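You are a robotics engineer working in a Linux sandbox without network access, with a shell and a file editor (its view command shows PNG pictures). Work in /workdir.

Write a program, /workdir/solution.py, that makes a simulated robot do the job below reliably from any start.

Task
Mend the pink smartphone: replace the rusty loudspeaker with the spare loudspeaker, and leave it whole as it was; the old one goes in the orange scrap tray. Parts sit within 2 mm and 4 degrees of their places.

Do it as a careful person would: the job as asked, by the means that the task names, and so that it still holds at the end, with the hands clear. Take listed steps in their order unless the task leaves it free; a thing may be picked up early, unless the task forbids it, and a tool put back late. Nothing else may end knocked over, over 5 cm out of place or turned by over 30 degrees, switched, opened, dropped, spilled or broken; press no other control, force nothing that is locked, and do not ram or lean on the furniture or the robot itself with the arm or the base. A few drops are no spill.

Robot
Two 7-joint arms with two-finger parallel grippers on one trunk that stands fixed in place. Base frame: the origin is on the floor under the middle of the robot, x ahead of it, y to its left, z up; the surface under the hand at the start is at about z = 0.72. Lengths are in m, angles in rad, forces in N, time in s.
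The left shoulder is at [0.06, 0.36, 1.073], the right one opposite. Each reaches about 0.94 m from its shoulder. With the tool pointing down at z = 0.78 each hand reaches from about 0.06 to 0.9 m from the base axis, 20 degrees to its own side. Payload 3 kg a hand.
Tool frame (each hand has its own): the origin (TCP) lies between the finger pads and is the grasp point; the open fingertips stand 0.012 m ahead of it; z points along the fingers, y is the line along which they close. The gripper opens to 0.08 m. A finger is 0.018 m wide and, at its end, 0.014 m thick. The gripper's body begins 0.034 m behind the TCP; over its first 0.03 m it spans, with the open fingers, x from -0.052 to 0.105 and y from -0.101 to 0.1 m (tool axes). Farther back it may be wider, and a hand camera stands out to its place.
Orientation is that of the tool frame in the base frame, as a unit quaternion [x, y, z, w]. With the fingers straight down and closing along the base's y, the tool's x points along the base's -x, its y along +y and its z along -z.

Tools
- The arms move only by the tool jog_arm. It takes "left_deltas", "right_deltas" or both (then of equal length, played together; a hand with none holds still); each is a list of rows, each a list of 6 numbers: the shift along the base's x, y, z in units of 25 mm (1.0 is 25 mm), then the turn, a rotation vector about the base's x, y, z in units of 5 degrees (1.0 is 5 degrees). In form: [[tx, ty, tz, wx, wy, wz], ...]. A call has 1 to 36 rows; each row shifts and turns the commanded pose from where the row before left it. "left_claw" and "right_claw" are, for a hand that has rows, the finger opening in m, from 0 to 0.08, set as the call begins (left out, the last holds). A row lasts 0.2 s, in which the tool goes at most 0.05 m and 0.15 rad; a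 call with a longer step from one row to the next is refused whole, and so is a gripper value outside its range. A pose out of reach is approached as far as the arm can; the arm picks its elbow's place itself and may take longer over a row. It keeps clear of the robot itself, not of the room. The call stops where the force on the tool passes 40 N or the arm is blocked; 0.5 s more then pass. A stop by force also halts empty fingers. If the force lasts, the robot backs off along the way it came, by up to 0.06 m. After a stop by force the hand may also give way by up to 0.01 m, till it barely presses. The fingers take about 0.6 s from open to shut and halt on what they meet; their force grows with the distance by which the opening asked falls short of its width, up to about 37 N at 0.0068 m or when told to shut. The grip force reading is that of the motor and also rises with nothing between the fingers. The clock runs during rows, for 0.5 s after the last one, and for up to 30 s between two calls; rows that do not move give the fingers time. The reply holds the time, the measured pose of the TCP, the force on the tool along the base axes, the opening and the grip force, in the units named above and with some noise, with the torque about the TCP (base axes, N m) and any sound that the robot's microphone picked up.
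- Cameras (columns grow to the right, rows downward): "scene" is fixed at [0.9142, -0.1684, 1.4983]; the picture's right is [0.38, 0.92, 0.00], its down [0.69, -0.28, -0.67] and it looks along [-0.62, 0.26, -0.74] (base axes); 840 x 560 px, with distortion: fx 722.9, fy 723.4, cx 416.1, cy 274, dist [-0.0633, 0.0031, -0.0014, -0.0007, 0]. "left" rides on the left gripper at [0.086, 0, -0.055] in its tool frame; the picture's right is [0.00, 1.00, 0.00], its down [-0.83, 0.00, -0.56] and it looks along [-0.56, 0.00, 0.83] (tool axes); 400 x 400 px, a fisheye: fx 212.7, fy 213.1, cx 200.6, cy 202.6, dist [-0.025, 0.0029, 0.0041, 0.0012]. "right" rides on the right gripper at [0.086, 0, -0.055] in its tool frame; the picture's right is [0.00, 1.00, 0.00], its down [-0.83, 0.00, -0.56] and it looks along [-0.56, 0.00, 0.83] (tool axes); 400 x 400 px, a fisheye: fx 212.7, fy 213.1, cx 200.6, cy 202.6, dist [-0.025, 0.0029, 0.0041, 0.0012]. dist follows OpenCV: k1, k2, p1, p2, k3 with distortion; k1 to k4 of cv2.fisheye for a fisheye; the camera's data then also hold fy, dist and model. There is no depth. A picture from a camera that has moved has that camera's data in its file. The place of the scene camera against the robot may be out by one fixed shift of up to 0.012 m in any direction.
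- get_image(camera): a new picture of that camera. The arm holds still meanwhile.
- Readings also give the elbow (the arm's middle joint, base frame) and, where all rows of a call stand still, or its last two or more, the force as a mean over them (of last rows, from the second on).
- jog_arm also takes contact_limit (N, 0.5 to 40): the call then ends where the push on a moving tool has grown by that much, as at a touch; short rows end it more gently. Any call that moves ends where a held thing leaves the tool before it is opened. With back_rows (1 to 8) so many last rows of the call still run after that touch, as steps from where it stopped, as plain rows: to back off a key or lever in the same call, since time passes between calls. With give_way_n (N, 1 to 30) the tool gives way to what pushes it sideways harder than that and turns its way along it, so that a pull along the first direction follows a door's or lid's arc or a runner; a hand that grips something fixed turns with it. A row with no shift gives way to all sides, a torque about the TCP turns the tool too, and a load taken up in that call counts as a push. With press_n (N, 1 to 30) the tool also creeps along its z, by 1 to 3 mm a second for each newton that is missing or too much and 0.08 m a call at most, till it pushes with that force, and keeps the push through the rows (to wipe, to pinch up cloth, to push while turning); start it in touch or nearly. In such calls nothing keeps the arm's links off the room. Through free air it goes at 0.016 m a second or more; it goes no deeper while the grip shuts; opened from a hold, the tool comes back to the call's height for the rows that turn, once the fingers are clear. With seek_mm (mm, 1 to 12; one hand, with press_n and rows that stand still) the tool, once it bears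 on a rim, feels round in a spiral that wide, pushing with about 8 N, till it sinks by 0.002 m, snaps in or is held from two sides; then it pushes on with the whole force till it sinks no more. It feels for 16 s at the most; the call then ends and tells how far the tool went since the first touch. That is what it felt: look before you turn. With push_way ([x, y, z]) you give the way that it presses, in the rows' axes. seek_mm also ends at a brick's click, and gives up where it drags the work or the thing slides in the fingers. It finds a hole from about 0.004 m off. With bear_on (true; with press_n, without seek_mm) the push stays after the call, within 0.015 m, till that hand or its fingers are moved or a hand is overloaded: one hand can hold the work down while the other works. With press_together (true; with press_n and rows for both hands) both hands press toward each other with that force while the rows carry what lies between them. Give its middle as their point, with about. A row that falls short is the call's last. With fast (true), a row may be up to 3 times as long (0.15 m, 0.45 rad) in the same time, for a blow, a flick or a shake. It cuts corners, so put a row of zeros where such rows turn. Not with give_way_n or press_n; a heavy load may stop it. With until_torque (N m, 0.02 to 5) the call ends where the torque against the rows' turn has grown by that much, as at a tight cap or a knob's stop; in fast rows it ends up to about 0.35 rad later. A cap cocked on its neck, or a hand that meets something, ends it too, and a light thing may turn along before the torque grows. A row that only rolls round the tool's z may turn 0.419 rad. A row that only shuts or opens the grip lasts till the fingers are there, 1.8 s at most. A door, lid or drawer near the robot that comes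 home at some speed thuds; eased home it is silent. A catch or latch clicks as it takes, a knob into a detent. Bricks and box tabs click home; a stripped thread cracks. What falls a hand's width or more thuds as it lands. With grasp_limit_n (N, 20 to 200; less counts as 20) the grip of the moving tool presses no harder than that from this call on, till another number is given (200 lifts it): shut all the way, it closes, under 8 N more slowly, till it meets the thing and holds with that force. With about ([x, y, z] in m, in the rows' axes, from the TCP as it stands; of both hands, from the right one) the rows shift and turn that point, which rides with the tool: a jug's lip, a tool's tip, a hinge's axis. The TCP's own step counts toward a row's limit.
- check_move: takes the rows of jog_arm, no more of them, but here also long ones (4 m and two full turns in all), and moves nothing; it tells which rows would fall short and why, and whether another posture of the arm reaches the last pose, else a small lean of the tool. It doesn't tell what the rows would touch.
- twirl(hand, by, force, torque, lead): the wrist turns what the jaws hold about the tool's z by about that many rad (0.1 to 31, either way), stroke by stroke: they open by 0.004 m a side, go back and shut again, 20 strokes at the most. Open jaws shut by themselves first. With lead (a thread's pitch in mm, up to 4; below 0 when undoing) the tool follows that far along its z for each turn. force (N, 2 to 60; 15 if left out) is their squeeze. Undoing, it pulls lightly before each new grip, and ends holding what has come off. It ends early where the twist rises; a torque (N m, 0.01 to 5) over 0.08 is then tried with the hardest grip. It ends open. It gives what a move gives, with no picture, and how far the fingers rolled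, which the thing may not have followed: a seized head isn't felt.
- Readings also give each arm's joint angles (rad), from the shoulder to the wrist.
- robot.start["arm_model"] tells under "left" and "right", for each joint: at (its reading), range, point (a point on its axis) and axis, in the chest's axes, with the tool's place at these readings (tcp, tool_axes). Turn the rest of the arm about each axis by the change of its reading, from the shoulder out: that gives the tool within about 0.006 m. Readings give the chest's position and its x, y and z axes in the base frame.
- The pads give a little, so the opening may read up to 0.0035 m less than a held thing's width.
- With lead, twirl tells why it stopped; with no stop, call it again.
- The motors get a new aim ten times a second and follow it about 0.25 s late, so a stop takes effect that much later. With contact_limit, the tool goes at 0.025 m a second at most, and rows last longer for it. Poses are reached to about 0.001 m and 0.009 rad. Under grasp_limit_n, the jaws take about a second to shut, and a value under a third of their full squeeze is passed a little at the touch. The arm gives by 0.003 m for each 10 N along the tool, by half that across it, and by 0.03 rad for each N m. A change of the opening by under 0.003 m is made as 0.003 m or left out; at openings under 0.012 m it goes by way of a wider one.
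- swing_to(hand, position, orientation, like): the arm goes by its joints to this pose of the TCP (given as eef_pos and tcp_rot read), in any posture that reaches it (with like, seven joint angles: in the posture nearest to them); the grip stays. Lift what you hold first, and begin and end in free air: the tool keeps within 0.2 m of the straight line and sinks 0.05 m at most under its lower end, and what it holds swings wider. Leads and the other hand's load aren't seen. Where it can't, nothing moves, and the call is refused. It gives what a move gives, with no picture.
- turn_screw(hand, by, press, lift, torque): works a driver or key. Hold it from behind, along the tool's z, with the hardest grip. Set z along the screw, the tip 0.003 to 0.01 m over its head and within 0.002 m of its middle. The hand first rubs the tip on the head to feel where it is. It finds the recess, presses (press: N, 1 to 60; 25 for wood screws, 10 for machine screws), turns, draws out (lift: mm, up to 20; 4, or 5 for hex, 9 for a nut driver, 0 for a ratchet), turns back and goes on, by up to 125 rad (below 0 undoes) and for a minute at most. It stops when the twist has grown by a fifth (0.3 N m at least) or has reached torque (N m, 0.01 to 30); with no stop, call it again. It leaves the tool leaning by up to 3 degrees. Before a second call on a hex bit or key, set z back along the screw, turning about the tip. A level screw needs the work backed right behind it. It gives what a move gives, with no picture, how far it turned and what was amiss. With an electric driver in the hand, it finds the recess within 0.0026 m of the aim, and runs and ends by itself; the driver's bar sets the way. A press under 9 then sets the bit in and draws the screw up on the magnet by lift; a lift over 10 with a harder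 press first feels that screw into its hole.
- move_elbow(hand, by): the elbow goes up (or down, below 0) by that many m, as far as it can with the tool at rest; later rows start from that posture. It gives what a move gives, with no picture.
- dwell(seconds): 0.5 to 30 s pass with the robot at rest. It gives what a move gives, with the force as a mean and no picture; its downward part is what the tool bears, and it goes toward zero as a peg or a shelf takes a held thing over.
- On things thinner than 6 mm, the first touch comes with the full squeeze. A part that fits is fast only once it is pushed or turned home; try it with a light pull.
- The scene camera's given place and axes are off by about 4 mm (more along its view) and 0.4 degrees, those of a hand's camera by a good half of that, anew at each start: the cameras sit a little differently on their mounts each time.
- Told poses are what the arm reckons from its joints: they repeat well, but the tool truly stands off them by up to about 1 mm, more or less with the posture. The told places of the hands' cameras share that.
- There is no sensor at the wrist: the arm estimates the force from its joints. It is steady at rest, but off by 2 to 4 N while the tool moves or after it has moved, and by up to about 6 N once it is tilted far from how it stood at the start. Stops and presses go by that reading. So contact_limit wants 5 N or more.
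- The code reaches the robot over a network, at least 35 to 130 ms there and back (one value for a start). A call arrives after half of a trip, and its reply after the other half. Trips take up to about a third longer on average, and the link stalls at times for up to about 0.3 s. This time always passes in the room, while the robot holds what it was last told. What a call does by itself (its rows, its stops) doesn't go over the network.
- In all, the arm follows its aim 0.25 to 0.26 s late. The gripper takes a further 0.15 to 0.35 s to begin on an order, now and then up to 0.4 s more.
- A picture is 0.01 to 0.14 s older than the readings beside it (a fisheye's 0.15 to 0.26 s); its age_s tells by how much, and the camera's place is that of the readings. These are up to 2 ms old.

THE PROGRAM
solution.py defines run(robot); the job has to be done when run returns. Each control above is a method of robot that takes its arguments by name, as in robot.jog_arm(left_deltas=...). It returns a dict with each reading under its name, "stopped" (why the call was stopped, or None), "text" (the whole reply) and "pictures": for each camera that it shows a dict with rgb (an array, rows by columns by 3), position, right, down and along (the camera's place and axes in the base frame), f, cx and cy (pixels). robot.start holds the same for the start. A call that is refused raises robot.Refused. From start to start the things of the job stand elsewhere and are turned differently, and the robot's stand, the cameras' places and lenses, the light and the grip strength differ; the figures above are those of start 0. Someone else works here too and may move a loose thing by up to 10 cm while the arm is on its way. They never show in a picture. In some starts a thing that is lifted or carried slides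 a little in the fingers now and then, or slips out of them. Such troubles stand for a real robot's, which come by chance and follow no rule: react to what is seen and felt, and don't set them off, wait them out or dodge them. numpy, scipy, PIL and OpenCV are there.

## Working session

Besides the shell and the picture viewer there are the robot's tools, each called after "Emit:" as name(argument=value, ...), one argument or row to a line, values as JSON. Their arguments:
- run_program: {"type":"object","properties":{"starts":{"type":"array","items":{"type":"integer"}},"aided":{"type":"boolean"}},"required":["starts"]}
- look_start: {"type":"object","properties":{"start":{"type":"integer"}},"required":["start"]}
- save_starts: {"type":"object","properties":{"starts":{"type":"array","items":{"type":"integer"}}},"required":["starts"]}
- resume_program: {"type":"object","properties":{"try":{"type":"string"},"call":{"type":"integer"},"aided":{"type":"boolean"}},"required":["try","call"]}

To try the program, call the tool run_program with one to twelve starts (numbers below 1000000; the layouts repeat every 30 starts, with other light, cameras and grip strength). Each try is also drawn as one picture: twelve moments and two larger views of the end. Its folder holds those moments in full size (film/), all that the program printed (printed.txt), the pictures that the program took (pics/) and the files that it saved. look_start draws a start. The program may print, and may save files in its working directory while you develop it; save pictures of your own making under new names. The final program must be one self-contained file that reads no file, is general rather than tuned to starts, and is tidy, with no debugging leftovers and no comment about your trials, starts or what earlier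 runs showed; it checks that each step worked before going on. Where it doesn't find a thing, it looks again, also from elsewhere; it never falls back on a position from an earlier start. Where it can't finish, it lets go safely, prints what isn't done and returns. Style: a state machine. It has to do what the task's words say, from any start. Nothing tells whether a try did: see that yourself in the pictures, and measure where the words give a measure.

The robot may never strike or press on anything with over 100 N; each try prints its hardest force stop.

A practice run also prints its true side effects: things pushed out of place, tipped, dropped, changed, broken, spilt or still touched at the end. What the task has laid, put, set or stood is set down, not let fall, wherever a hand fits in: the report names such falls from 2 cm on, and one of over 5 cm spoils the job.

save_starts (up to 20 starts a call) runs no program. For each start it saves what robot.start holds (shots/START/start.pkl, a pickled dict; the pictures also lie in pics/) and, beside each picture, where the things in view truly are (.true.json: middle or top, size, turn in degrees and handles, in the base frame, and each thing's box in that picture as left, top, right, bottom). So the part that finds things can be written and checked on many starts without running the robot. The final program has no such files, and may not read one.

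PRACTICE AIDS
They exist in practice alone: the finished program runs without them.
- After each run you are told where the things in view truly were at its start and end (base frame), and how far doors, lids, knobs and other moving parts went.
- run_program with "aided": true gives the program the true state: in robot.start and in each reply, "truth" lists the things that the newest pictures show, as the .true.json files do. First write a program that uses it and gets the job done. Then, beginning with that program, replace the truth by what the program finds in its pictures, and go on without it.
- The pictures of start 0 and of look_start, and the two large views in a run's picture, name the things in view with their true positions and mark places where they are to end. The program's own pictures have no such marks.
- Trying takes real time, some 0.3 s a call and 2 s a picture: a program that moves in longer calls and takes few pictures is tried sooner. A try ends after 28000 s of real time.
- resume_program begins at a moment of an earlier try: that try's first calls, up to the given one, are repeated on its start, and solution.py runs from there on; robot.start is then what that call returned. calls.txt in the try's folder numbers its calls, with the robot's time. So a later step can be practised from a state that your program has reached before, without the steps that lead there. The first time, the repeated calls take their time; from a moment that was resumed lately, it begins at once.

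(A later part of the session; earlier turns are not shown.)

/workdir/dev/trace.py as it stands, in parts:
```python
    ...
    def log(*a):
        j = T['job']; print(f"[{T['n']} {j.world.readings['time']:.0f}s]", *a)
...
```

Emit:
run_program(
  starts=[11,13,15,17,6,16],
  aided=true,
)

```text
start 11: the program ran to its end; ended at 519 s after 374 calls; force stops 0; side effects: none; picture: runs/023_start11/film.png
truly, at the start (base frame, m): spare loudspeaker middle [0.541, -0.079, 0.731], turned -79.0 degrees; pink back cover middle [0.45, -0.03, 0.758], turned -90.0 degrees; orange scrap tray top [0.42, 0.15, 0.724], turned -90.0 degrees; battery charger plug middle [0.61, -0.408, 0.805], turned -180.0 degrees; black circuit board middle [0.6, 0.185, 0.721], turned 82.0 degrees; charge key middle [0.566, -0.225, 0.742], slid to -0.0 (shut 0.0, open 0.002); battery charger middle [0.605, -0.18, 0.732], turned -90.0 degrees; wipes box middle [0.798, 0.195, 0.761], turned 133.0 degrees; heat dial middle [0.748, -0.175, 0.75], turned to 0.0 degrees (shut 0.0, open 270.0); alcohol pump dish middle [0.75, 0.035, 0.805], slid to -0.0 (shut 0.0, open 0.004); red phone middle [0.615, 0.35, 0.724], turned 98.0 degrees; battery charger cord middle [0.622, -0.336, 0.732]; black port tester middle [0.798, 0.195, 0.736], turned 136.0 degrees; gold glass back middle [0.605, 0.05, 0.728], turned -180.0 degrees; stickers box middle [0.827, 0.158, 0.754], turned 135.0 degrees; gold phone middle [0.605, 0.05, 0.723], turned -180.0 degrees
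truly, at the end (base frame, m): pink back cover middle [0.447, -0.03, 0.758], turned -90.0 degrees; rusty loudspeaker middle [0.423, 0.127, 0.727], turned -87.0 degrees; orange scrap tray top [0.42, 0.15, 0.724], turned -90.0 degrees; battery charger plug middle [0.61, -0.408, 0.805], turned -180.0 degrees; teal phone middle [0.615, 0.46, 0.724], turned 86.0 degrees; repair ticket middle [0.462, -0.295, 0.748], turned -90.0 degrees; red phone middle [0.615, 0.35, 0.724], turned 98.0 degrees; battery charger cord middle [0.622, -0.336, 0.732]; charge key middle [0.566, -0.225, 0.742], slid to -0.0 (shut 0.0, open 0.002); orange scrap tray middle [0.42, 0.15, 0.732], turned -90.0 degrees; battery charger middle [0.605, -0.18, 0.732], turned -90.0 degrees; black circuit board middle [0.6, 0.185, 0.721], turned 82.0 degrees; phone hot plate plug middle [0.84, -0.408, 0.805], turned -180.0 degrees
truly, parts that move: charge key slides from 0 (shut) to 2 (open) mm: -0 at the start, -0 to -0 on the way, -0 at the end; heat dial turns from 0 (shut) to 270 (open) degrees: 0 at the start, 0 to 0 on the way, 0 at the end; alcohol pump dish slides from 0 (shut) to 4 (open) mm: -0 at the start, -0 to -0 on the way, -0 at the end; flat phone battery lead turns from -10 (shut) to 170 (open) degrees: -0.1 at the start, -0.1 to -0.1 on the way, -0.1 at the end; new phone battery pull tab turns from -9 (shut) to 180 (open) degrees: -9 at the start, -9 to -9 on the way, -9 at the end; charger spring pin slides from 0 (shut) to 1 (open) mm: -0 at the start, -0 to -0 on the way, -0 at the end; hot plate power key slides from 0 (shut) to 2 (open) mm: -0 at the start, -0 to -0 on the way, -0 at the end
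  DROP in 'bring the spare' at [ -72. -107.   46.]
bring the spare: the spare loudspeaker slipped out of the fingers
press the spare: the spare loudspeaker does not lie on its seat
Done: the spare is in, the cover is on and the rusty loudspeaker lies in the tray.

start 13: the program ran to its end; ended at 2603 s after 1106 calls; force stops 0; side effects: none; picture: runs/023_start13/film.png
truly, at the start (base frame, m): spare loudspeaker middle [0.475, -0.28, 0.731], turned -103.0 degrees; pink back cover middle [0.55, -0.13, 0.758], turned -90.0 degrees; orange scrap tray top [0.52, 0.05, 0.724], turned -90.0 degrees; orange scrap tray middle [0.52, 0.05, 0.732], turned -90.0 degrees; battery charger plug middle [0.71, -0.508, 0.805], turned -180.0 degrees; repair ticket middle [0.562, -0.395, 0.748], turned -90.0 degrees; charge key middle [0.666, -0.325, 0.742], slid to -0.0 (shut 0.0, open 0.002); phone holder middle [0.55, -0.13, 0.74], turned -90.0 degrees; battery charger cord middle [0.722, -0.436, 0.732]; loudspeaker rest middle [0.475, -0.28, 0.724], turned -103.0 degrees; black circuit board middle [0.7, 0.085, 0.721], turned 82.0 degrees; battery charger middle [0.705, -0.28, 0.732], turned -90.0 degrees; gold glass back middle [0.705, -0.05, 0.728], turned -180.0 degrees; gold phone middle [0.705, -0.05, 0.723], turned -180.0 degrees; red phone middle [0.715, 0.25, 0.724], turned 98.0 degrees; hot plate power key middle [0.855, -0.333, 0.753], slid to -0.0 (shut 0.0, open 0.002)
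truly, at the end (base frame, m): spare loudspeaker middle [0.409, -0.264, 0.723], turned 88.0 degrees; pink back cover middle [0.549, 0.191, 0.724], turned -90.0 degrees; rusty loudspeaker middle [0.51, 0.036, 0.727], turned 85.0 degrees; orange scrap tray top [0.52, 0.05, 0.724], turned -90.0 degrees; repair ticket middle [0.562, -0.395, 0.748], turned -90.0 degrees; battery charger plug middle [0.71, -0.508, 0.805], turned -180.0 degrees; loudspeaker rest middle [0.475, -0.28, 0.724], turned -103.0 degrees; charge key middle [0.666, -0.325, 0.742], slid to -0.0 (shut 0.0, open 0.002); battery charger cord middle [0.722, -0.436, 0.732]; teal phone middle [0.715, 0.36, 0.724], turned 86.0 degrees; battery charger middle [0.705, -0.28, 0.732], turned -90.0 degrees; red phone middle [0.715, 0.25, 0.724], turned 98.0 degrees
truly, parts that move: charge key slides from 0 (shut) to 2 (open) mm: -0 at the start, -0 to -0 on the way, -0 at the end; hot plate power key slides from 0 (shut) to 2 (open) mm: -0 at the start, -0 to -0 on the way, -0 at the end; heat dial turns from 0 (shut) to 270 (open) degrees: 0 at the start, 0 to 0 on the way, 0 at the end; flat phone battery lead turns from -10 (shut) to 170 (open) degrees: -0.1 at the start, -0.1 to -0.1 on the way, -0.1 at the end; alcohol pump dish slides from 0 (shut) to 4 (open) mm: -0 at the start, -0 to -0 on the way, -0 at the end; charger spring pin slides from 0 (shut) to 1 (open) mm: -0 at the start, -0 to -0 on the way, -0 at the end
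look at the spare: the spare loudspeaker is nowhere to be seen
pick up the spare: the spare loudspeaker is nowhere to be seen
press the spare: the spare loudspeaker is nowhere to be seen
Not done: 'measure for the spare' and the steps after it.

start 15: the program ran to its end; ended at 527 s after 385 calls; force stops 0; side effects: none; picture: runs/023_start15/film.png
truly, at the start (base frame, m): spare loudspeaker middle [0.451, -0.123, 0.731], turned -121.0 degrees; pink back cover middle [0.55, -0.08, 0.758], turned -90.0 degrees; orange scrap tray top [0.52, 0.1, 0.724], turned -90.0 degrees; repair ticket middle [0.562, -0.345, 0.748], turned -90.0 degrees; battery charger plug middle [0.71, -0.458, 0.805], turned -180.0 degrees; charge key middle [0.666, -0.275, 0.742], slid to -0.0 (shut 0.0, open 0.002); orange scrap tray middle [0.52, 0.1, 0.732], turned -90.0 degrees; battery charger cord middle [0.722, -0.386, 0.732]; battery charger middle [0.705, -0.23, 0.732], turned -90.0 degrees; black circuit board middle [0.7, 0.135, 0.721], turned 82.0 degrees; gold glass back middle [0.705, 0.0, 0.728], turned -180.0 degrees; gold phone middle [0.705, 0.0, 0.723], turned -180.0 degrees; phone holder middle [0.55, -0.08, 0.74], turned -90.0 degrees; loudspeaker rest middle [0.451, -0.123, 0.724], turned -121.0 degrees; red phone middle [0.715, 0.3, 0.724], turned 98.0 degrees; alcohol pump dish middle [0.85, -0.015, 0.805], slid to -0.0 (shut 0.0, open 0.004)
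truly, at the end (base frame, m): pink back cover middle [0.55, -0.08, 0.758], turned -90.0 degrees; rusty loudspeaker middle [0.519, 0.1, 0.727], turned -90.0 degrees; orange scrap tray top [0.52, 0.1, 0.724], turned -90.0 degrees; repair ticket middle [0.562, -0.345, 0.748], turned -90.0 degrees; battery charger plug middle [0.71, -0.458, 0.805], turned -180.0 degrees; microfibre cloth middle [0.696, 0.573, 0.723], its own corners [[0.764, 0.506, 0.723], [0.76, 0.636, 0.725], [0.631, 0.638, 0.723], [0.635, 0.508, 0.723]], 100% lying open; teal phone middle [0.715, 0.41, 0.724], turned 86.0 degrees; battery charger cord middle [0.722, -0.386, 0.732]; charge key middle [0.666, -0.275, 0.742], slid to -0.0 (shut 0.0, open 0.002); red phone middle [0.715, 0.3, 0.724], turned 98.0 degrees; battery charger middle [0.705, -0.23, 0.732], turned -90.0 degrees
truly, parts that move: charge key slides from 0 (shut) to 2 (open) mm: -0 at the start, -0 to -0 on the way, -0 at the end; alcohol pump dish slides from 0 (shut) to 4 (open) mm: -0 at the start, -0 to -0 on the way, -0 at the end; heat dial turns from 0 (shut) to 270 (open) degrees: 0 at the start, 0 to 0 on the way, 0 at the end; flat phone battery lead turns from -10 (shut) to 170 (open) degrees: -0.1 at the start, -0.1 to -0.1 on the way, -0.1 at the end; hot plate power key slides from 0 (shut) to 2 (open) mm: -0 at the start, -0 to -0 on the way, -0 at the end; charger spring pin slides from 0 (shut) to 1 (open) mm: -0 at the start, -0 to -0 on the way, -0 at the end
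  DROP in 'bring the spare' at [-53. -94.  46.]
bring the spare: the spare loudspeaker slipped out of the fingers
press the spare: the spare loudspeaker does not lie on its seat
Done: the spare is in, the cover is on and the rusty loudspeaker lies in the tray.

start 17: the program ran to its end; ended at 724 s after 471 calls; force stops 1, the hardest at 40 N; side effects: none; picture: runs/023_start17/film.png
truly, at the start (base frame, m): spare loudspeaker middle [0.311, -0.042, 0.731], turned -86.0 degrees; pink back cover middle [0.4, 0.02, 0.758], turned -90.0 degrees; orange scrap tray top [0.37, 0.2, 0.724], turned -90.0 degrees; hot plate power key middle [0.705, -0.183, 0.753], slid to -0.0 (shut 0.0, open 0.002); heat dial middle [0.698, -0.125, 0.75], turned to 0.0 degrees (shut 0.0, open 270.0); phone hot plate middle [0.775, -0.1, 0.756], turned -90.0 degrees; battery charger middle [0.555, -0.13, 0.732], turned -90.0 degrees; charge key middle [0.516, -0.175, 0.742], slid to -0.0 (shut 0.0, open 0.002); battery charger plug middle [0.56, -0.358, 0.805], turned -180.0 degrees; phone hot plate plug middle [0.79, -0.358, 0.805], turned -180.0 degrees; black circuit board middle [0.55, 0.235, 0.721], turned 82.0 degrees; battery charger cord middle [0.572, -0.286, 0.732]; flat phone battery middle [0.63, -0.006, 0.722], turned 90.0 degrees; alcohol pump dish middle [0.7, 0.085, 0.805], slid to -0.0 (shut 0.0, open 0.004); screen cleaner spray trigger middle [0.841, 0.075, 0.9], turned to -0.0 degrees (shut 0.0, open 20.0); phone hot plate cord middle [0.792, -0.289, 0.732]
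truly, at the end (base frame, m): pink back cover middle [0.4, 0.02, 0.758], turned -90.0 degrees; rusty loudspeaker middle [0.369, 0.2, 0.727], turned 0.0 degrees; orange scrap tray top [0.37, 0.2, 0.724], turned -90.0 degrees; teal phone middle [0.565, 0.51, 0.724], turned 86.0 degrees; red phone middle [0.565, 0.4, 0.724], turned 98.0 degrees; microfibre cloth middle [0.546, 0.673, 0.723], its own corners [[0.614, 0.606, 0.723], [0.61, 0.736, 0.725], [0.481, 0.737, 0.723], [0.485, 0.608, 0.723]], 100% lying open; battery charger cord middle [0.572, -0.286, 0.732]; repair ticket middle [0.412, -0.245, 0.748], turned -90.0 degrees; steel screw dish middle [0.735, 0.445, 0.728], turned 90.0 degrees; black circuit board middle [0.55, 0.235, 0.721], turned 82.0 degrees; white back cover middle [0.735, 0.585, 0.722], turned 94.0 degrees; orange scrap tray middle [0.37, 0.2, 0.732], turned -90.0 degrees; charge key middle [0.516, -0.175, 0.742], slid to -0.0 (shut 0.0, open 0.002); wipes box middle [0.748, 0.245, 0.761], turned 133.0 degrees
truly, parts that move: hot plate power key slides from 0 (shut) to 2 (open) mm: -0 at the start, -0 to -0 on the way, -0 at the end; heat dial turns from 0 (shut) to 270 (open) degrees: 0 at the start, 0 to 0 on the way, 0 at the end; charge key slides from 0 (shut) to 2 (open) mm: -0 at the start, -0 to -0 on the way, -0 at the end; alcohol pump dish slides from 0 (shut) to 4 (open) mm: -0 at the start, -0 to -0 on the way, -0 at the end; screen cleaner spray trigger turns from 0 (shut) to 20 (open) degrees: -0 at the start, -0 to -0 on the way, -0 at the end; flat phone battery lead turns from -10 (shut) to 170 (open) degrees: -0.1 at the start, -0.1 to -0.1 on the way, -0.1 at the end; new phone battery pull tab turns from -9 (shut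) to 180 (open) degrees: -9 at the start, -9 to -9 on the way, -9 at the end; charger spring pin slides from 0 (shut) to 1 (open) mm: -0 at the start, -0 to -0 on the way, -0 at the end
  DROP in 'bring the spare' at [ -76. -142.   46.]
bring the spare: the spare loudspeaker slipped out of the fingers
press the spare: the spare loudspeaker does not lie on its seat
Done: the spare is in, the cover is on and the rusty loudspeaker lies in the tray.

start 6: the program ran to its end; ended at 2400 s after 1038 calls; force stops 4, the hardest at 40 N; side effects: none; picture: runs/023_start6/film.png
truly, at the start (base frame, m): spare loudspeaker middle [0.349, -0.099, 0.731], turned -95.0 degrees; pink back cover middle [0.4, 0.07, 0.758], turned -90.0 degrees; orange scrap tray top [0.37, 0.25, 0.724], turned -90.0 degrees; battery charger plug middle [0.56, -0.308, 0.805], turned -180.0 degrees; phone hot plate plug middle [0.79, -0.308, 0.805], turned -180.0 degrees; battery charger cord middle [0.572, -0.236, 0.732]; heat dial middle [0.698, -0.075, 0.75], turned to 0.0 degrees (shut 0.0, open 270.0); charge key middle [0.516, -0.125, 0.742], slid to -0.0 (shut 0.0, open 0.002); black circuit board middle [0.55, 0.285, 0.721], turned 82.0 degrees; battery charger middle [0.555, -0.08, 0.732], turned -90.0 degrees; red phone middle [0.565, 0.45, 0.724], turned 98.0 degrees; phone hot plate cord middle [0.792, -0.24, 0.732]; phone hot plate middle [0.775, -0.05, 0.756], turned -90.0 degrees; repair ticket middle [0.412, -0.195, 0.748], turned -90.0 degrees; orange scrap tray middle [0.37, 0.25, 0.732], turned -90.0 degrees; alcohol pump dish middle [0.7, 0.135, 0.805], slid to -0.0 (shut 0.0, open 0.004)
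truly, at the end (base frame, m): spare loudspeaker middle [0.385, -0.084, 0.723], turned 42.0 degrees; pink back cover middle [0.401, 0.399, 0.724], turned -90.0 degrees; rusty loudspeaker middle [0.374, 0.251, 0.734], turned -131.0 degrees; orange scrap tray top [0.37, 0.253, 0.724], turned -89.0 degrees; red phone middle [0.565, 0.45, 0.724], turned 98.0 degrees; teal phone middle [0.565, 0.56, 0.724], turned 86.0 degrees; battery charger plug middle [0.56, -0.308, 0.805], turned -180.0 degrees; microfibre cloth middle [0.546, 0.723, 0.723], its own corners [[0.615, 0.656, 0.723], [0.611, 0.786, 0.725], [0.481, 0.787, 0.723], [0.485, 0.658, 0.723]], 100% lying open; black circuit board middle [0.55, 0.285, 0.721], turned 82.0 degrees; orange scrap tray middle [0.37, 0.253, 0.732], turned -89.0 degrees; steel screw dish middle [0.735, 0.495, 0.728], turned 90.0 degrees; battery charger cord middle [0.572, -0.236, 0.732]; repair ticket middle [0.414, -0.19, 0.748], turned -91.0 degrees; gold glass back middle [0.555, 0.15, 0.728], turned -180.0 degrees; gold phone middle [0.555, 0.15, 0.723], turned -180.0 degrees; charge key middle [0.516, -0.125, 0.742], slid to -0.0 (shut 0.0, open 0.002)
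truly, parts that move: heat dial turns from 0 (shut) to 270 (open) degrees: 0 at the start, 0 to 0 on the way, 0 at the end; charge key slides from 0 (shut) to 2 (open) mm: -0 at the start, -0 to -0 on the way, -0 at the end; alcohol pump dish slides from 0 (shut) to 4 (open) mm: -0 at the start, -0 to -0 on the way, -0 at the end; flat phone battery lead turns from -10 (shut) to 170 (open) degrees: -0.1 at the start, -0.1 to -0.1 on the way, -0.1 at the end; new phone battery pull tab turns from -9 (shut) to 180 (open) degrees: -9 at the start, -9 to -9 on the way, -9 at the end; hot plate power key slides from 0 (shut) to 2 (open) mm: -0 at the start, -0 to -0 on the way, -0 at the end
look at the spare: the spare loudspeaker cannot be gripped squarely as it lies
pick up the spare: something is in the fingers' way at the spare loudspeaker
press the spare: the spare loudspeaker does not lie on its seat
Not done: 'measure for the spare' and the steps after it.

start 16: the program ran to its end; ended at 1683 s after 759 calls; force stops 0; side effects: none; picture: runs/023_start16/film.png
truly, at the start (base frame, m): spare loudspeaker middle [0.44, -0.121, 0.731], turned -74.0 degrees; pink back cover middle [0.5, 0.02, 0.758], turned -90.0 degrees; orange scrap tray top [0.47, 0.2, 0.724], turned -90.0 degrees; battery charger plug middle [0.66, -0.358, 0.805], turned -180.0 degrees; charge key middle [0.616, -0.175, 0.742], slid to -0.0 (shut 0.0, open 0.002); repair ticket middle [0.512, -0.245, 0.748], turned -90.0 degrees; battery charger cord middle [0.672, -0.286, 0.732]; battery charger middle [0.655, -0.13, 0.732], turned -90.0 degrees; orange scrap tray middle [0.47, 0.2, 0.732], turned -90.0 degrees; black circuit board middle [0.65, 0.235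, 0.721], turned 82.0 degrees; gold glass back middle [0.655, 0.1, 0.728], turned -180.0 degrees; gold phone middle [0.655, 0.1, 0.723], turned -180.0 degrees; loudspeaker rest middle [0.44, -0.121, 0.724], turned -74.0 degrees; heat dial middle [0.798, -0.125, 0.75], turned to 0.0 degrees (shut 0.0, open 270.0); phone holder middle [0.5, 0.02, 0.74], turned -90.0 degrees; alcohol pump dish middle [0.8, 0.085, 0.805], slid to -0.0 (shut 0.0, open 0.004)
truly, at the end (base frame, m): spare loudspeaker middle [0.44, -0.121, 0.731], turned -74.0 degrees; rusty loudspeaker middle [0.466, 0.141, 0.73], turned -162.0 degrees; orange scrap tray top [0.47, 0.2, 0.724], turned -90.0 degrees; battery charger plug middle [0.66, -0.358, 0.805], turned -180.0 degrees; red phone middle [0.665, 0.4, 0.724], turned 98.0 degrees; repair ticket middle [0.512, -0.245, 0.748], turned -90.0 degrees; orange scrap tray middle [0.47, 0.2, 0.732], turned -90.0 degrees; battery charger cord middle [0.672, -0.286, 0.732]; black circuit board middle [0.65, 0.235, 0.721], turned 82.0 degrees; charge key middle [0.616, -0.175, 0.742], slid to -0.0 (shut 0.0, open 0.002)
truly, parts that move: charge key slides from 0 (shut) to 2 (open) mm: -0 at the start, -0 to -0 on the way, -0 at the end; heat dial turns from 0 (shut) to 270 (open) degrees: 0 at the start, 0 to 0 on the way, 0 at the end; alcohol pump dish slides from 0 (shut) to 4 (open) mm: -0 at the start, -0 to -0 on the way, -0 at the end; flat phone battery lead turns from -10 (shut) to 170 (open) degrees: -0.1 at the start, -0.1 to -0.1 on the way, -0.1 at the end
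scrap the rusty one: the right hand is empty
check the tray: the rusty loudspeaker is not in the tray
regain the rusty one: the fingers have no room at the rusty loudspeaker
Not done: 'unclip the rusty one' and the steps after it.
```

```bash
cd /workdir; cat > dev/sum.sh <<'E'
#!/bin/sh
# usage: sum.sh run_dir_prefix [max lines]
sed -n '/DROP\|slipped/,$p' /workdir/runs/$1/log.txt | grep -v " fit \| align \| lower \| push \|== \|left the tool" | sed 's/loudspeaker//; s/  */ /g' | cut -c1-${3:-175} | head -${2:-30}
E
chmod +x dev/sum.sh; for s in 13 6 16; do echo "#### $s"; dev/sum.sh 023_start$s 26; done
```

```text
#### 13
 DROP in 'scrap the rusty one' at [-16. 72. 59.]
scrap the rusty one: the rusty slipped out of the fingers
[163 236s] tumbled rusty [156, 158, 160, 163] (509.9 36.7 726.2|-3.2 0.9 -179.8) t179 0.77 truth [0.51, 0.036, 0.727] 175.0 t180
[181 284s] take spare (474.9 -278.8 727.2|-13.3 0.0 0.0) grip (474.9 -278.8 741.7|76.7 0.0 0.0) 0.05 True truth [0.475, -0.28, 0.731] -13.0 t0
 DROP in 'bring the spare' at [ -49. -117. 47.]
bring the spare: the spare slipped out of the fingers
[212 324s] tumbled spare [205, 207, 209, 212] (499.2 -262.5 722.0|154.1 0.4 -177.4) t177 0.59 truth [0.499, -0.264, 0.723] 154.0 t180
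press the spare: the spare does not lie on its seat
[235 376s] tumbled spare [228, 230, 232, 235] (498.2 -262.6 721.8|-27.4 0.4 -179.7) t179 0.84 truth [0.499, -0.264, 0.723] 154.0 t180
look at the spare: the spare cannot be gripped squarely as it lies
[238 407s] spot (-128.0 -256.0 0.0|0.0 0.0 0.0)
[256 432s] tumbled spare [249, 251, 253, 256] (498.1 -262.9 721.8|-27.1 0.3 -179.9) t180 0.87 truth [0.499, -0.264, 0.723] 154.0 t180
[256 432s] take spare (498.1 -262.9 724.6|-27.1 0.3 -179.9) grip (498.1 -262.9 733.7|62.9 0.0 0.3) 0.05 False truth [0.499, -0.264, 0.723] 154.0 t180
right the spare: the spare slipped out of the fingers
[291 507s] tumbled spare [284, 286, 288, 291] (427.2 -373.6 721.6|178.6 0.1 -179.9) t180 0.84 truth [0.427, -0.374, 0.723] 177.0 t180
look at the spare: the spare cannot be gripped squarely as it lies
[294 540s] spot (-128.0 -44.0 0.0|0.0 0.0 0.0)
[312 567s] tumbled spare [305, 307, 309, 312] (426.9 -373.5 721.7|177.7 -0.1 -179.9) t180 0.90 truth [0.427, -0.374, 0.723] 177.0 t180
[312 567s] take spare (426.9 -373.5 724.5|177.7 -0.1 -179.9) grip (426.9 -373.5 733.6|87.7 0.0 0.1) 0.05 False truth [0.427, -0.374, 0.723] 177.0 t180
[347 645s] tumbled spare [340, 342, 344, 347] (421.0 -173.0 721.6|-178.6 0.2 180.0) t180 0.88 truth [0.421, -0.174, 0.723] 180.0 t180
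look at the spare: the spare cannot be gripped squarely as it lies
[350 676s] spot (-136.0 -276.0 0.0|0.0 0.0 0.0)
[368 703s] tumbled spare [361, 363, 365, 368] (421.5 -173.4 721.7|-1.3 0.3 -179.9) t180 0.91 truth [0.421, -0.174, 0.723] 180.0 t180
[368 703s] take spare (421.5 -173.4 724.4|-1.3 0.3 -179.9) grip (421.5 -173.4 733.8|88.7 0.0 0.3) 0.05 False truth [0.421, -0.174, 0.723] 180.0 t180
[405 784s] tumbled spare [398, 400, 402, 405] (411.8 -404.5 721.7|0.6 -0.2 179.0) t179 0.80 truth [0.412, -0.405, 0.723] 180.0 t180
look at the spare: the spare cannot be gripped squarely as it lies
#### 6
 DROP in 'scrap the rusty one' at [-19. 84. 57.]
scrap the rusty one: the rusty slipped out of the fingers
[159 235s] tumbled rusty [152, 154, 156, 159] (374.6 189.0 731.3|-146.8 -1.2 -88.3) t88 0.54 truth [0.375, 0.188, 0.73] -63.0 t90
check the tray: the rusty is not in the tray
[186 294s] tumbled rusty [179, 181, 183, 186] (374.3 188.9 731.8|-147.0 -2.4 -88.5) t89 0.53 truth [0.375, 0.188, 0.73] -63.0 t90
[186 294s] take rusty (372.8 191.2 731.7|-147.0 -2.4 -88.5) grip (357.2 178.0 745.2|33.0 0.0 -1.5) 0.0055 False truth [0.375, 0.188, 0.73] -63.0 t90
[199 340s] ! jog_arm ['right_deltas'] ['stopped in row 12 (right hand): the force on the tool passed its limit at 40 N (the readings are from after the stop); the commanded po
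[220 368s] tumbled rusty [213, 215, 217, 220] (372.9 250.6 733.9|-89.6 -3.6 -88.6) t89 0.63 truth [0.374, 0.251, 0.734] -41.0 t90
[238 416s] take spare (349.3 -99.0 726.6|-5.2 0.0 0.0) grip (349.3 -99.0 741.1|84.8 0.0 0.0) 0.05 True truth [0.349, -0.099, 0.731] -5.0 t0
 DROP in 'bring the spare' at [ -30. -119. 45.]
bring the spare: the spare slipped out of the fingers
[268 456s] tumbled spare [261, 263, 265, 268] (385.1 -83.1 721.9|-49.2 -0.0 178.9) t179 0.59 truth [0.385, -0.084, 0.723] 132.0 t180
press the spare: the spare does not lie on its seat
[290 508s] tumbled spare [283, 285, 287, 290] (385.9 -83.5 723.1|132.6 -0.1 -170.4) t170 0.79 truth [0.385, -0.084, 0.723] 132.0 t180
look at the spare: the spare cannot be gripped squarely as it lies
[293 541s] spot (-128.0 -68.0 0.0|0.0 0.0 0.0)
[311 565s] tumbled spare [304, 306, 308, 311] (385.9 -83.6 723.0|131.3 -0.3 -171.1) t171 0.69 truth [0.385, -0.084, 0.723] 132.0 t180
[311 565s] take spare (386.2 -83.3 725.8|131.3 -0.3 -171.1) grip (386.0 -83.6 733.8|41.3 0.0 0.3) 0.05 False truth [0.385, -0.084, 0.723] 132.0 t180
[316 600s] ! jog_arm ['right_deltas'] ["stopped in row 13 (right hand): the force on the tool changed by as much as was asked; the commanded pose now lies on the row's line, a
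pick up the spare: something is in the fingers' way at the spare 
[336 625s] tumbled spare [329, 331, 333, 336] (386.3 -83.6 723.1|-49.0 0.1 170.9) t171 0.70 truth [0.385, -0.084, 0.723] 132.0 t180
press the spare: the spare does not lie on its seat
[359 678s] tumbled spare [352, 354, 356, 359] (386.0 -83.9 723.2|-49.1 0.0 170.9) t171 0.69 truth [0.385, -0.084, 0.723] 132.0 t180
look at the spare: the spare cannot be gripped squarely as it lies
[362 709s] spot (-128.0 -68.0 0.0|-0.0 0.0 0.0)
[380 732s] tumbled spare [373, 375, 377, 380] (386.0 -83.8 723.2|-48.6 0.2 170.9) t171 0.69 truth [0.385, -0.084, 0.723] 132.0 t180
#### 16
lay the cover down: the back cover slipped out of the fingers
check the laid cover: the cover does not lie flat on the bench
[100 153s] spot (0.0 412.0 0.0|0.0 0.0 0.0)
[105 160s] take back cover (500.6 272.5 735.2|-1.4 7.6 -11.4) grip (502.4 273.1 748.3|-91.4 0.0 -7.6) 0.06 False truth [0.501, 0.272, 0.739] 0.0 t13
[117 182s] ! jog_arm ['left_deltas'] ["stopped in row 13 (left hand): the force on the tool changed by as much as was asked; the commanded pose now lies on the row's line, as 
[147 221s] take rusty (500.3 -29.1 754.0|-0.0 0.0 0.0) grip (500.3 -29.1 768.5|90.0 0.0 0.0) 0.05 True truth [0.5, -0.03, 0.757] 0.0 t0
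[159 236s] ! jog_arm ['right_deltas'] ['heard: pop']
 DROP in 'scrap the rusty one' at [-17. 75. 58.]
scrap the rusty one: the rusty slipped out of the fingers
[195 292s] tumbled rusty [188, 190, 192, 195] (466.0 141.0 730.4|15.2 -0.9 87.4) t87 0.51 truth [0.466, 0.141, 0.73] -72.0 t90
check the tray: the rusty is not in the tray
[222 358s] tumbled rusty [215, 217, 219, 222] (466.1 141.2 729.1|14.8 -0.2 90.1) t90 0.57 truth [0.466, 0.141, 0.73] -72.0 t90
regain the rusty one: the fingers have no room at the rusty 
scrap the rusty one: the right hand is empty
[245 411s] tumbled rusty [238, 240, 242, 245] (465.7 140.6 729.6|-165.3 -1.7 -89.8) t90 0.59 truth [0.466, 0.141, 0.73] -72.0 t90
check the tray: the rusty is not in the tray
[272 468s] tumbled rusty [265, 267, 269, 272] (465.9 141.3 730.6|-165.4 -3.3 -90.4) t90 0.57 truth [0.466, 0.141, 0.73] -72.0 t90
regain the rusty one: the fingers have no room at the rusty 
scrap the rusty one: the right hand is empty
[295 531s] tumbled rusty [288, 290, 292, 295] (466.0 140.9 729.0|-165.2 0.5 -89.8) t90 0.58 truth [0.466, 0.141, 0.73] -72.0 t90
check the tray: the rusty is not in the tray
[322 599s] tumbled rusty [315, 317, 319, 322] (465.5 141.1 731.5|14.1 5.5 88.7) t89 0.56 truth [0.466, 0.141, 0.73] -72.0 t90
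regain the rusty one: the fingers have no room at the rusty 
scrap the rusty one: the right hand is empty
[345 662s] tumbled rusty [338, 340, 342, 345] (465.6 141.1 729.7|14.9 1.8 90.3) t90 0.58 truth [0.466, 0.141, 0.73] -72.0 t90
check the tray: the rusty is not in the tray
```

```bash
cd /workdir; grep -v " fit " runs/023_start6/log.txt | sed -n '/take rusty.*0.0055/,+9p' | cut -c1-210; echo; grep -A3 "take spare" runs/023_start6/log.txt | grep -v " fit "| sed 's/loudspeaker//; s/  */ /g' | cut -c1-150 | head -34; grep "force on the tool passed" runs/023_start6/log.txt runs/023_start17/log.txt | cut -c1-120; echo; grep -v " fit " runs/023_start13/log.txt | sed -n '/^\[256.*take spare/,+8p' | cut -c1-210;  dev/sum.sh 023_start17 22
```

```text
[186 294s]   take rusty loudspeaker (372.8 191.2 731.7|-147.0 -2.4 -88.5) grip (357.2 178.0 745.2|33.0 0.0 -1.5) 0.0055 False  truth [0.375, 0.188, 0.73] -63.0 t90
[192 327s]    right align (357.6 178.6 779.3|33.2 -0.2 -1.3) err (0.7 0.3 -0.7|0.2 -0.2 0.2) F [0.6, -0.7, -1.0] gap 0.0178  
[193 329s]    right lower (357.3 178.3 746.4|33.1 -0.1 -1.3) err (0.3 0.2 1.2|0.1 -0.1 0.1) F [0.2, -1.7, 0.2] gap 0.018 0.0012163033144656499 
[194 332s] == scrap the rusty one cpu 59
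[199 340s]    ! jog_arm ['right_deltas'] ['stopped in row 12 (right hand): the force on the tool passed its limit at 40 N (the readings are from after the stop); the commanded pose is']
[200 340s]    right lower (373.6 230.4 751.4|90.0 -0.2 0.0) err (0.2 -0.7 1.7|-0.1 -0.2 0.0) F [-0.9, 1.0, -0.8] gap 0.0044 0.0016834980840134683 
[202 344s] == check the tray cpu 59
[220 368s]   tumbled rusty loudspeaker [213, 215, 217, 220] (372.9 250.6 733.9|-89.6 -3.6 -88.6) t89 0.63  truth [0.374, 0.251, 0.734] -41.0 t90
[225 398s] == measure for the spare cpu 87
[230 402s] == look at the spare cpu 88

[238 416s] take spare (349.3 -99.0 726.6|-5.2 0.0 0.0) grip (349.3 -99.0 741.1|84.8 0.0 0.0) 0.05 True truth [0.349, -0.099, 0.731] -5.0 t0
[244 423s] right align (349.9 -99.0 780.6|84.9 0.4 0.2) err (-0.1 -0.8 0.6|-0.1 0.4 0.2) F [-0.1, 0.2, -0.3] gap 0.0618 
[245 426s] right lower (349.4 -98.8 740.4|84.9 0.4 0.2) err (0.1 -0.3 -0.7|-0.1 0.4 0.2) F [-0.4, -0.3, -2.3] gap 0.0618 -0.0006546650357172057 
--
[311 565s] take spare (386.2 -83.3 725.8|131.3 -0.3 -171.1) grip (386.0 -83.6 733.8|41.3 0.0 0.3) 0.05 False truth [0.385, -0.084, 0.723] 132.0 t180
[315 596s] right align (385.8 -83.2 780.1|41.3 -0.2 0.4) err (0.2 0.4 0.1|0.1 -0.2 0.1) F [0.2, 1.2, -1.4] gap 0.0618 
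[316 600s] ! jog_arm ['right_deltas'] ["stopped in row 13 (right hand): the force on the tool changed by as much as was asked; the commanded pose now 
[317 600s] right lower (386.8 -82.9 742.1|41.2 -0.3 -0.2) err (1.1 0.0 8.3|-0.0 -0.3 -0.5) F [-1.2, -0.9, -0.9] gap 0.0618 0.008347205243554034 
--
[380 732s] take spare (386.4 -83.5 725.9|-48.6 0.2 170.9) grip (383.0 -86.5 734.2|41.4 0.0 0.2) 0.05 False truth [0.385, -0.084, 0.723] 132.0 t180
[386 766s] right align (383.5 -86.7 779.2|41.1 -0.2 0.4) err (0.3 -0.5 -0.8|-0.3 -0.2 0.2) F [0.2, 0.1, -0.9] gap 0.0618 
[387 769s] ! jog_arm ['right_deltas'] ["stopped in row 13 (right hand): the force on the tool changed by as much as was asked; the commanded pose now 
[388 770s] right lower (384.3 -85.8 741.5|41.0 -0.7 -0.8) err (1.5 -0.3 7.3|-0.4 -0.7 -0.9) F [-1.6, -0.8, 2.5] gap 0.0618 0.007344299546736988 
--
[451 903s] take spare (386.2 -83.4 725.9|130.6 0.5 -170.7) grip (382.7 -86.3 734.2|40.6 0.0 -0.5) 0.05 False truth [0.385, -0.084, 0.723] 132.0 t180
[457 937s] right align (383.1 -85.9 779.1|40.9 0.1 -0.5) err (0.6 0.1 -0.9|0.2 0.1 0.0) F [-0.2, -0.6, 0.6] gap 0.0618 
[458 941s] ! jog_arm ['right_deltas'] ["stopped in row 13 (right hand): the force on the tool changed by as much as was asked; the commanded pose now 
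[459 942s] right lower (384.3 -85.6 740.4|40.8 -0.3 -1.7) err (1.7 -0.6 6.2|0.1 -0.3 -1.2) F [0.0, 0.1, -1.9] gap 0.0618 0.006222532436959027 
--
[521 1078s] take spare (386.5 -83.4 725.8|131.8 -0.0 -170.7) grip (392.3 -78.2 733.5|41.8 0.0 0.0) 0.05 False truth [0.385, -0.084, 0.723] 132.0 t180
[526 1112s] right align (392.2 -78.3 780.1|41.9 0.0 0.3) err (-0.2 0.0 0.1|0.2 0.0 0.2) F [0.4, -0.9, -2.0] gap 0.0618 
[527 1115s] ! jog_arm ['right_deltas'] ['stopped in row 12 (right hand): the force on the tool passed its limit at 40 N (the readings are from after t
[528 1116s] right lower (392.4 -78.2 743.4|41.9 0.0 0.3) err (0.1 -0.0 9.9|0.2 0.0 0.2) F [-0.6, -0.3, -0.7] gap 0.0618 0.009863060541737245 
--
[590 1252s] take spare (386.4 -83.7 725.9|130.7 0.1 -170.3) grip (379.8 -89.3 734.8|40.7 0.0 -0.1) 0.05 False truth [0.385, -0.084, 0.723] 132.0 t180
[596 1287s] right align (379.3 -89.0 779.7|40.7 0.1 0.1) err (-0.2 0.6 -0.3|-0.0 0.1 0.2) F [-0.5, -0.4, 0.1] gap 0.0618 
[597 1290s] right lower (380.8 -88.5 739.7|40.5 -0.2 -1.2) err (1.3 -0.0 4.9|-0.3 -0.2 -1.1) F [-0.5, -0.7, 9.2] gap 0.0618 0.004864872737150527 
pick up the spare: something is in the fingers' way at the spare 
--
[659 1428s] take spare (386.2 -82.9 725.9|-48.3 -0.3 170.4) grip (376.6 -91.5 735.5|41.7 0.0 -0.3) 0.05 False truth [0.385, -0.084, 0.723] 132.0 t180
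[665 1463s] right align (376.5 -90.5 779.9|41.8 -0.2 -0.4) err (0.6 0.8 -0.1|0.1 -0.2 -0.2) F [-0.3, 1.7, -1.8] gap 0.0618 
[666 1466s] ! jog_arm ['right_deltas'] ["stopped in row 13 (right hand): the force on the tool changed by as much as was asked; the commanded pose now
[667 1467s] right lower (376.2 -90.3 742.0|41.7 -0.1 -0.5) err (0.5 1.1 6.5|-0.1 -0.1 -0.2) F [0.0, 0.2, -2.0] gap 0.0618 0.006496121821628842 
--
runs/023_start6/log.txt:[199 340s]    ! jog_arm ['right_deltas'] ['stopped in row 12 (right hand): the force on the tool
runs/023_start6/log.txt:[527 1115s]    ! jog_arm ['right_deltas'] ['stopped in row 12 (right hand): the force on the too
runs/023_start6/log.txt:[737 1644s]    ! jog_arm ['right_deltas'] ['stopped in row 12 (right hand): the force on the too
runs/023_start6/log.txt:[948 2166s]    ! jog_arm ['right_deltas'] ['stopped in row 12 (right hand): the force on the too
runs/023_start17/log.txt:[387 622s]    ! jog_arm ['right_deltas'] ['stopped in row 1 (right hand): the force on the tool

[256 432s]   take spare loudspeaker (498.1 -262.9 724.6|-27.1 0.3 -179.9) grip (498.1 -262.9 733.7|62.9 0.0 0.3) 0.05 False  truth [0.499, -0.264, 0.723] 154.0 t180
[262 466s]    right align (498.4 -262.8 780.0|63.0 0.3 0.2) err (0.2 -0.2 0.0|0.2 0.3 -0.1) F [1.2, 3.4, 0.4] gap 0.0619  
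[263 469s]    right lower (497.6 -262.4 732.8|63.0 0.3 0.2) err (0.2 0.7 -0.9|0.2 0.3 -0.1) F [2.4, 1.2, 0.0] gap 0.0619 -0.0009124850164110576 
[264 471s] == right the spare cpu 118
[266 474s]    ! jog_arm ['right_deltas'] ['stopped in row 9 (right hand): the held thing left the tool; the commanded pose is now the measured one']
right the spare: the spare loudspeaker slipped out of the fingers
[267 475s] == measure for the spare cpu 118
[273 483s] == look at the spare cpu 118
[291 507s]   tumbled spare loudspeaker [284, 286, 288, 291] (427.2 -373.6 721.6|178.6 0.1 -179.9) t180 0.84  truth [0.427, -0.374, 0.723] 177.0 t180
 DROP in 'scrap the rusty one' at [-12. 47. 58.]
scrap the rusty one: the rusty slipped out of the fingers
[157 226s] tumbled rusty [150, 152, 154, 157] (333.2 84.7 721.7|49.3 -0.2 -179.5) t179 0.48 truth [0.333, 0.085, 0.723] 49.0 t180
check the tray: the rusty is not in the tray
[179 279s] tumbled rusty [172, 174, 176, 179] (333.0 84.5 721.8|49.4 0.2 178.5) t179 0.69 truth [0.333, 0.085, 0.723] 49.0 t180
[179 279s] take rusty (332.9 84.6 724.5|49.4 0.2 178.5) grip (326.2 77.1 734.3|49.4 0.0 -1.5) 0.02 False truth [0.333, 0.085, 0.723] 49.0 t180
[217 358s] tumbled rusty [210, 212, 214, 217] (368.3 200.7 726.3|90.1 0.2 176.9) t177 0.80 truth [0.369, 0.2, 0.727] 90.0 t180
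look at the spare: the spare cannot be gripped squarely as it lies
[238 411s] spot (-128.0 -172.0 0.0|0.0 0.0 0.0)
[243 417s] take spare (310.3 -42.2 727.4|3.7 0.0 0.0) grip (310.3 -42.2 741.9|3.7 0.0 0.0) 0.02 False truth [0.311, -0.042, 0.731] 4.0 t0
[265 455s] take spare (270.6 -151.8 720.0|89.7 0.0 0.0) grip (270.6 -151.8 734.5|179.7 0.0 0.0) 0.05 True truth [0.271, -0.152, 0.723] 90.0 t0
 DROP in 'bring the spare' at [ -60. -107. 46.]
bring the spare: the spare slipped out of the fingers
press the spare: the spare does not lie on its seat
look at the spare: the spare cannot be gripped squarely as it lies
[301 504s] spot (-128.0 -204.0 0.0|0.0 0.0 0.0)
[306 512s] take spare (349.7 -68.4 728.7|46.9 -17.2 -18.7) grip (347.1 -66.8 742.2|41.2 0.0 -15.0) 0.02 False truth [0.349, -0.068, 0.733] 41.0 t25
[331 553s] take spare (269.2 -182.5 720.0|90.9 0.0 0.0) grip (269.2 -182.5 734.5|-179.1 0.0 0.0) 0.05 True truth [0.27, -0.183, 0.723] 91.0 t0
 DROP in 'bring the spare' at [ -76. -142. 46.]
bring the spare: the spare slipped out of the fingers
press the spare: the spare does not lie on its seat
[364 596s] take spare (332.0 -117.9 720.0|37.1 0.0 0.0) grip (332.0 -117.9 734.5|127.1 0.0 0.0) 0.05 True truth [0.332, -0.117, 0.723] 37.0 t0
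```

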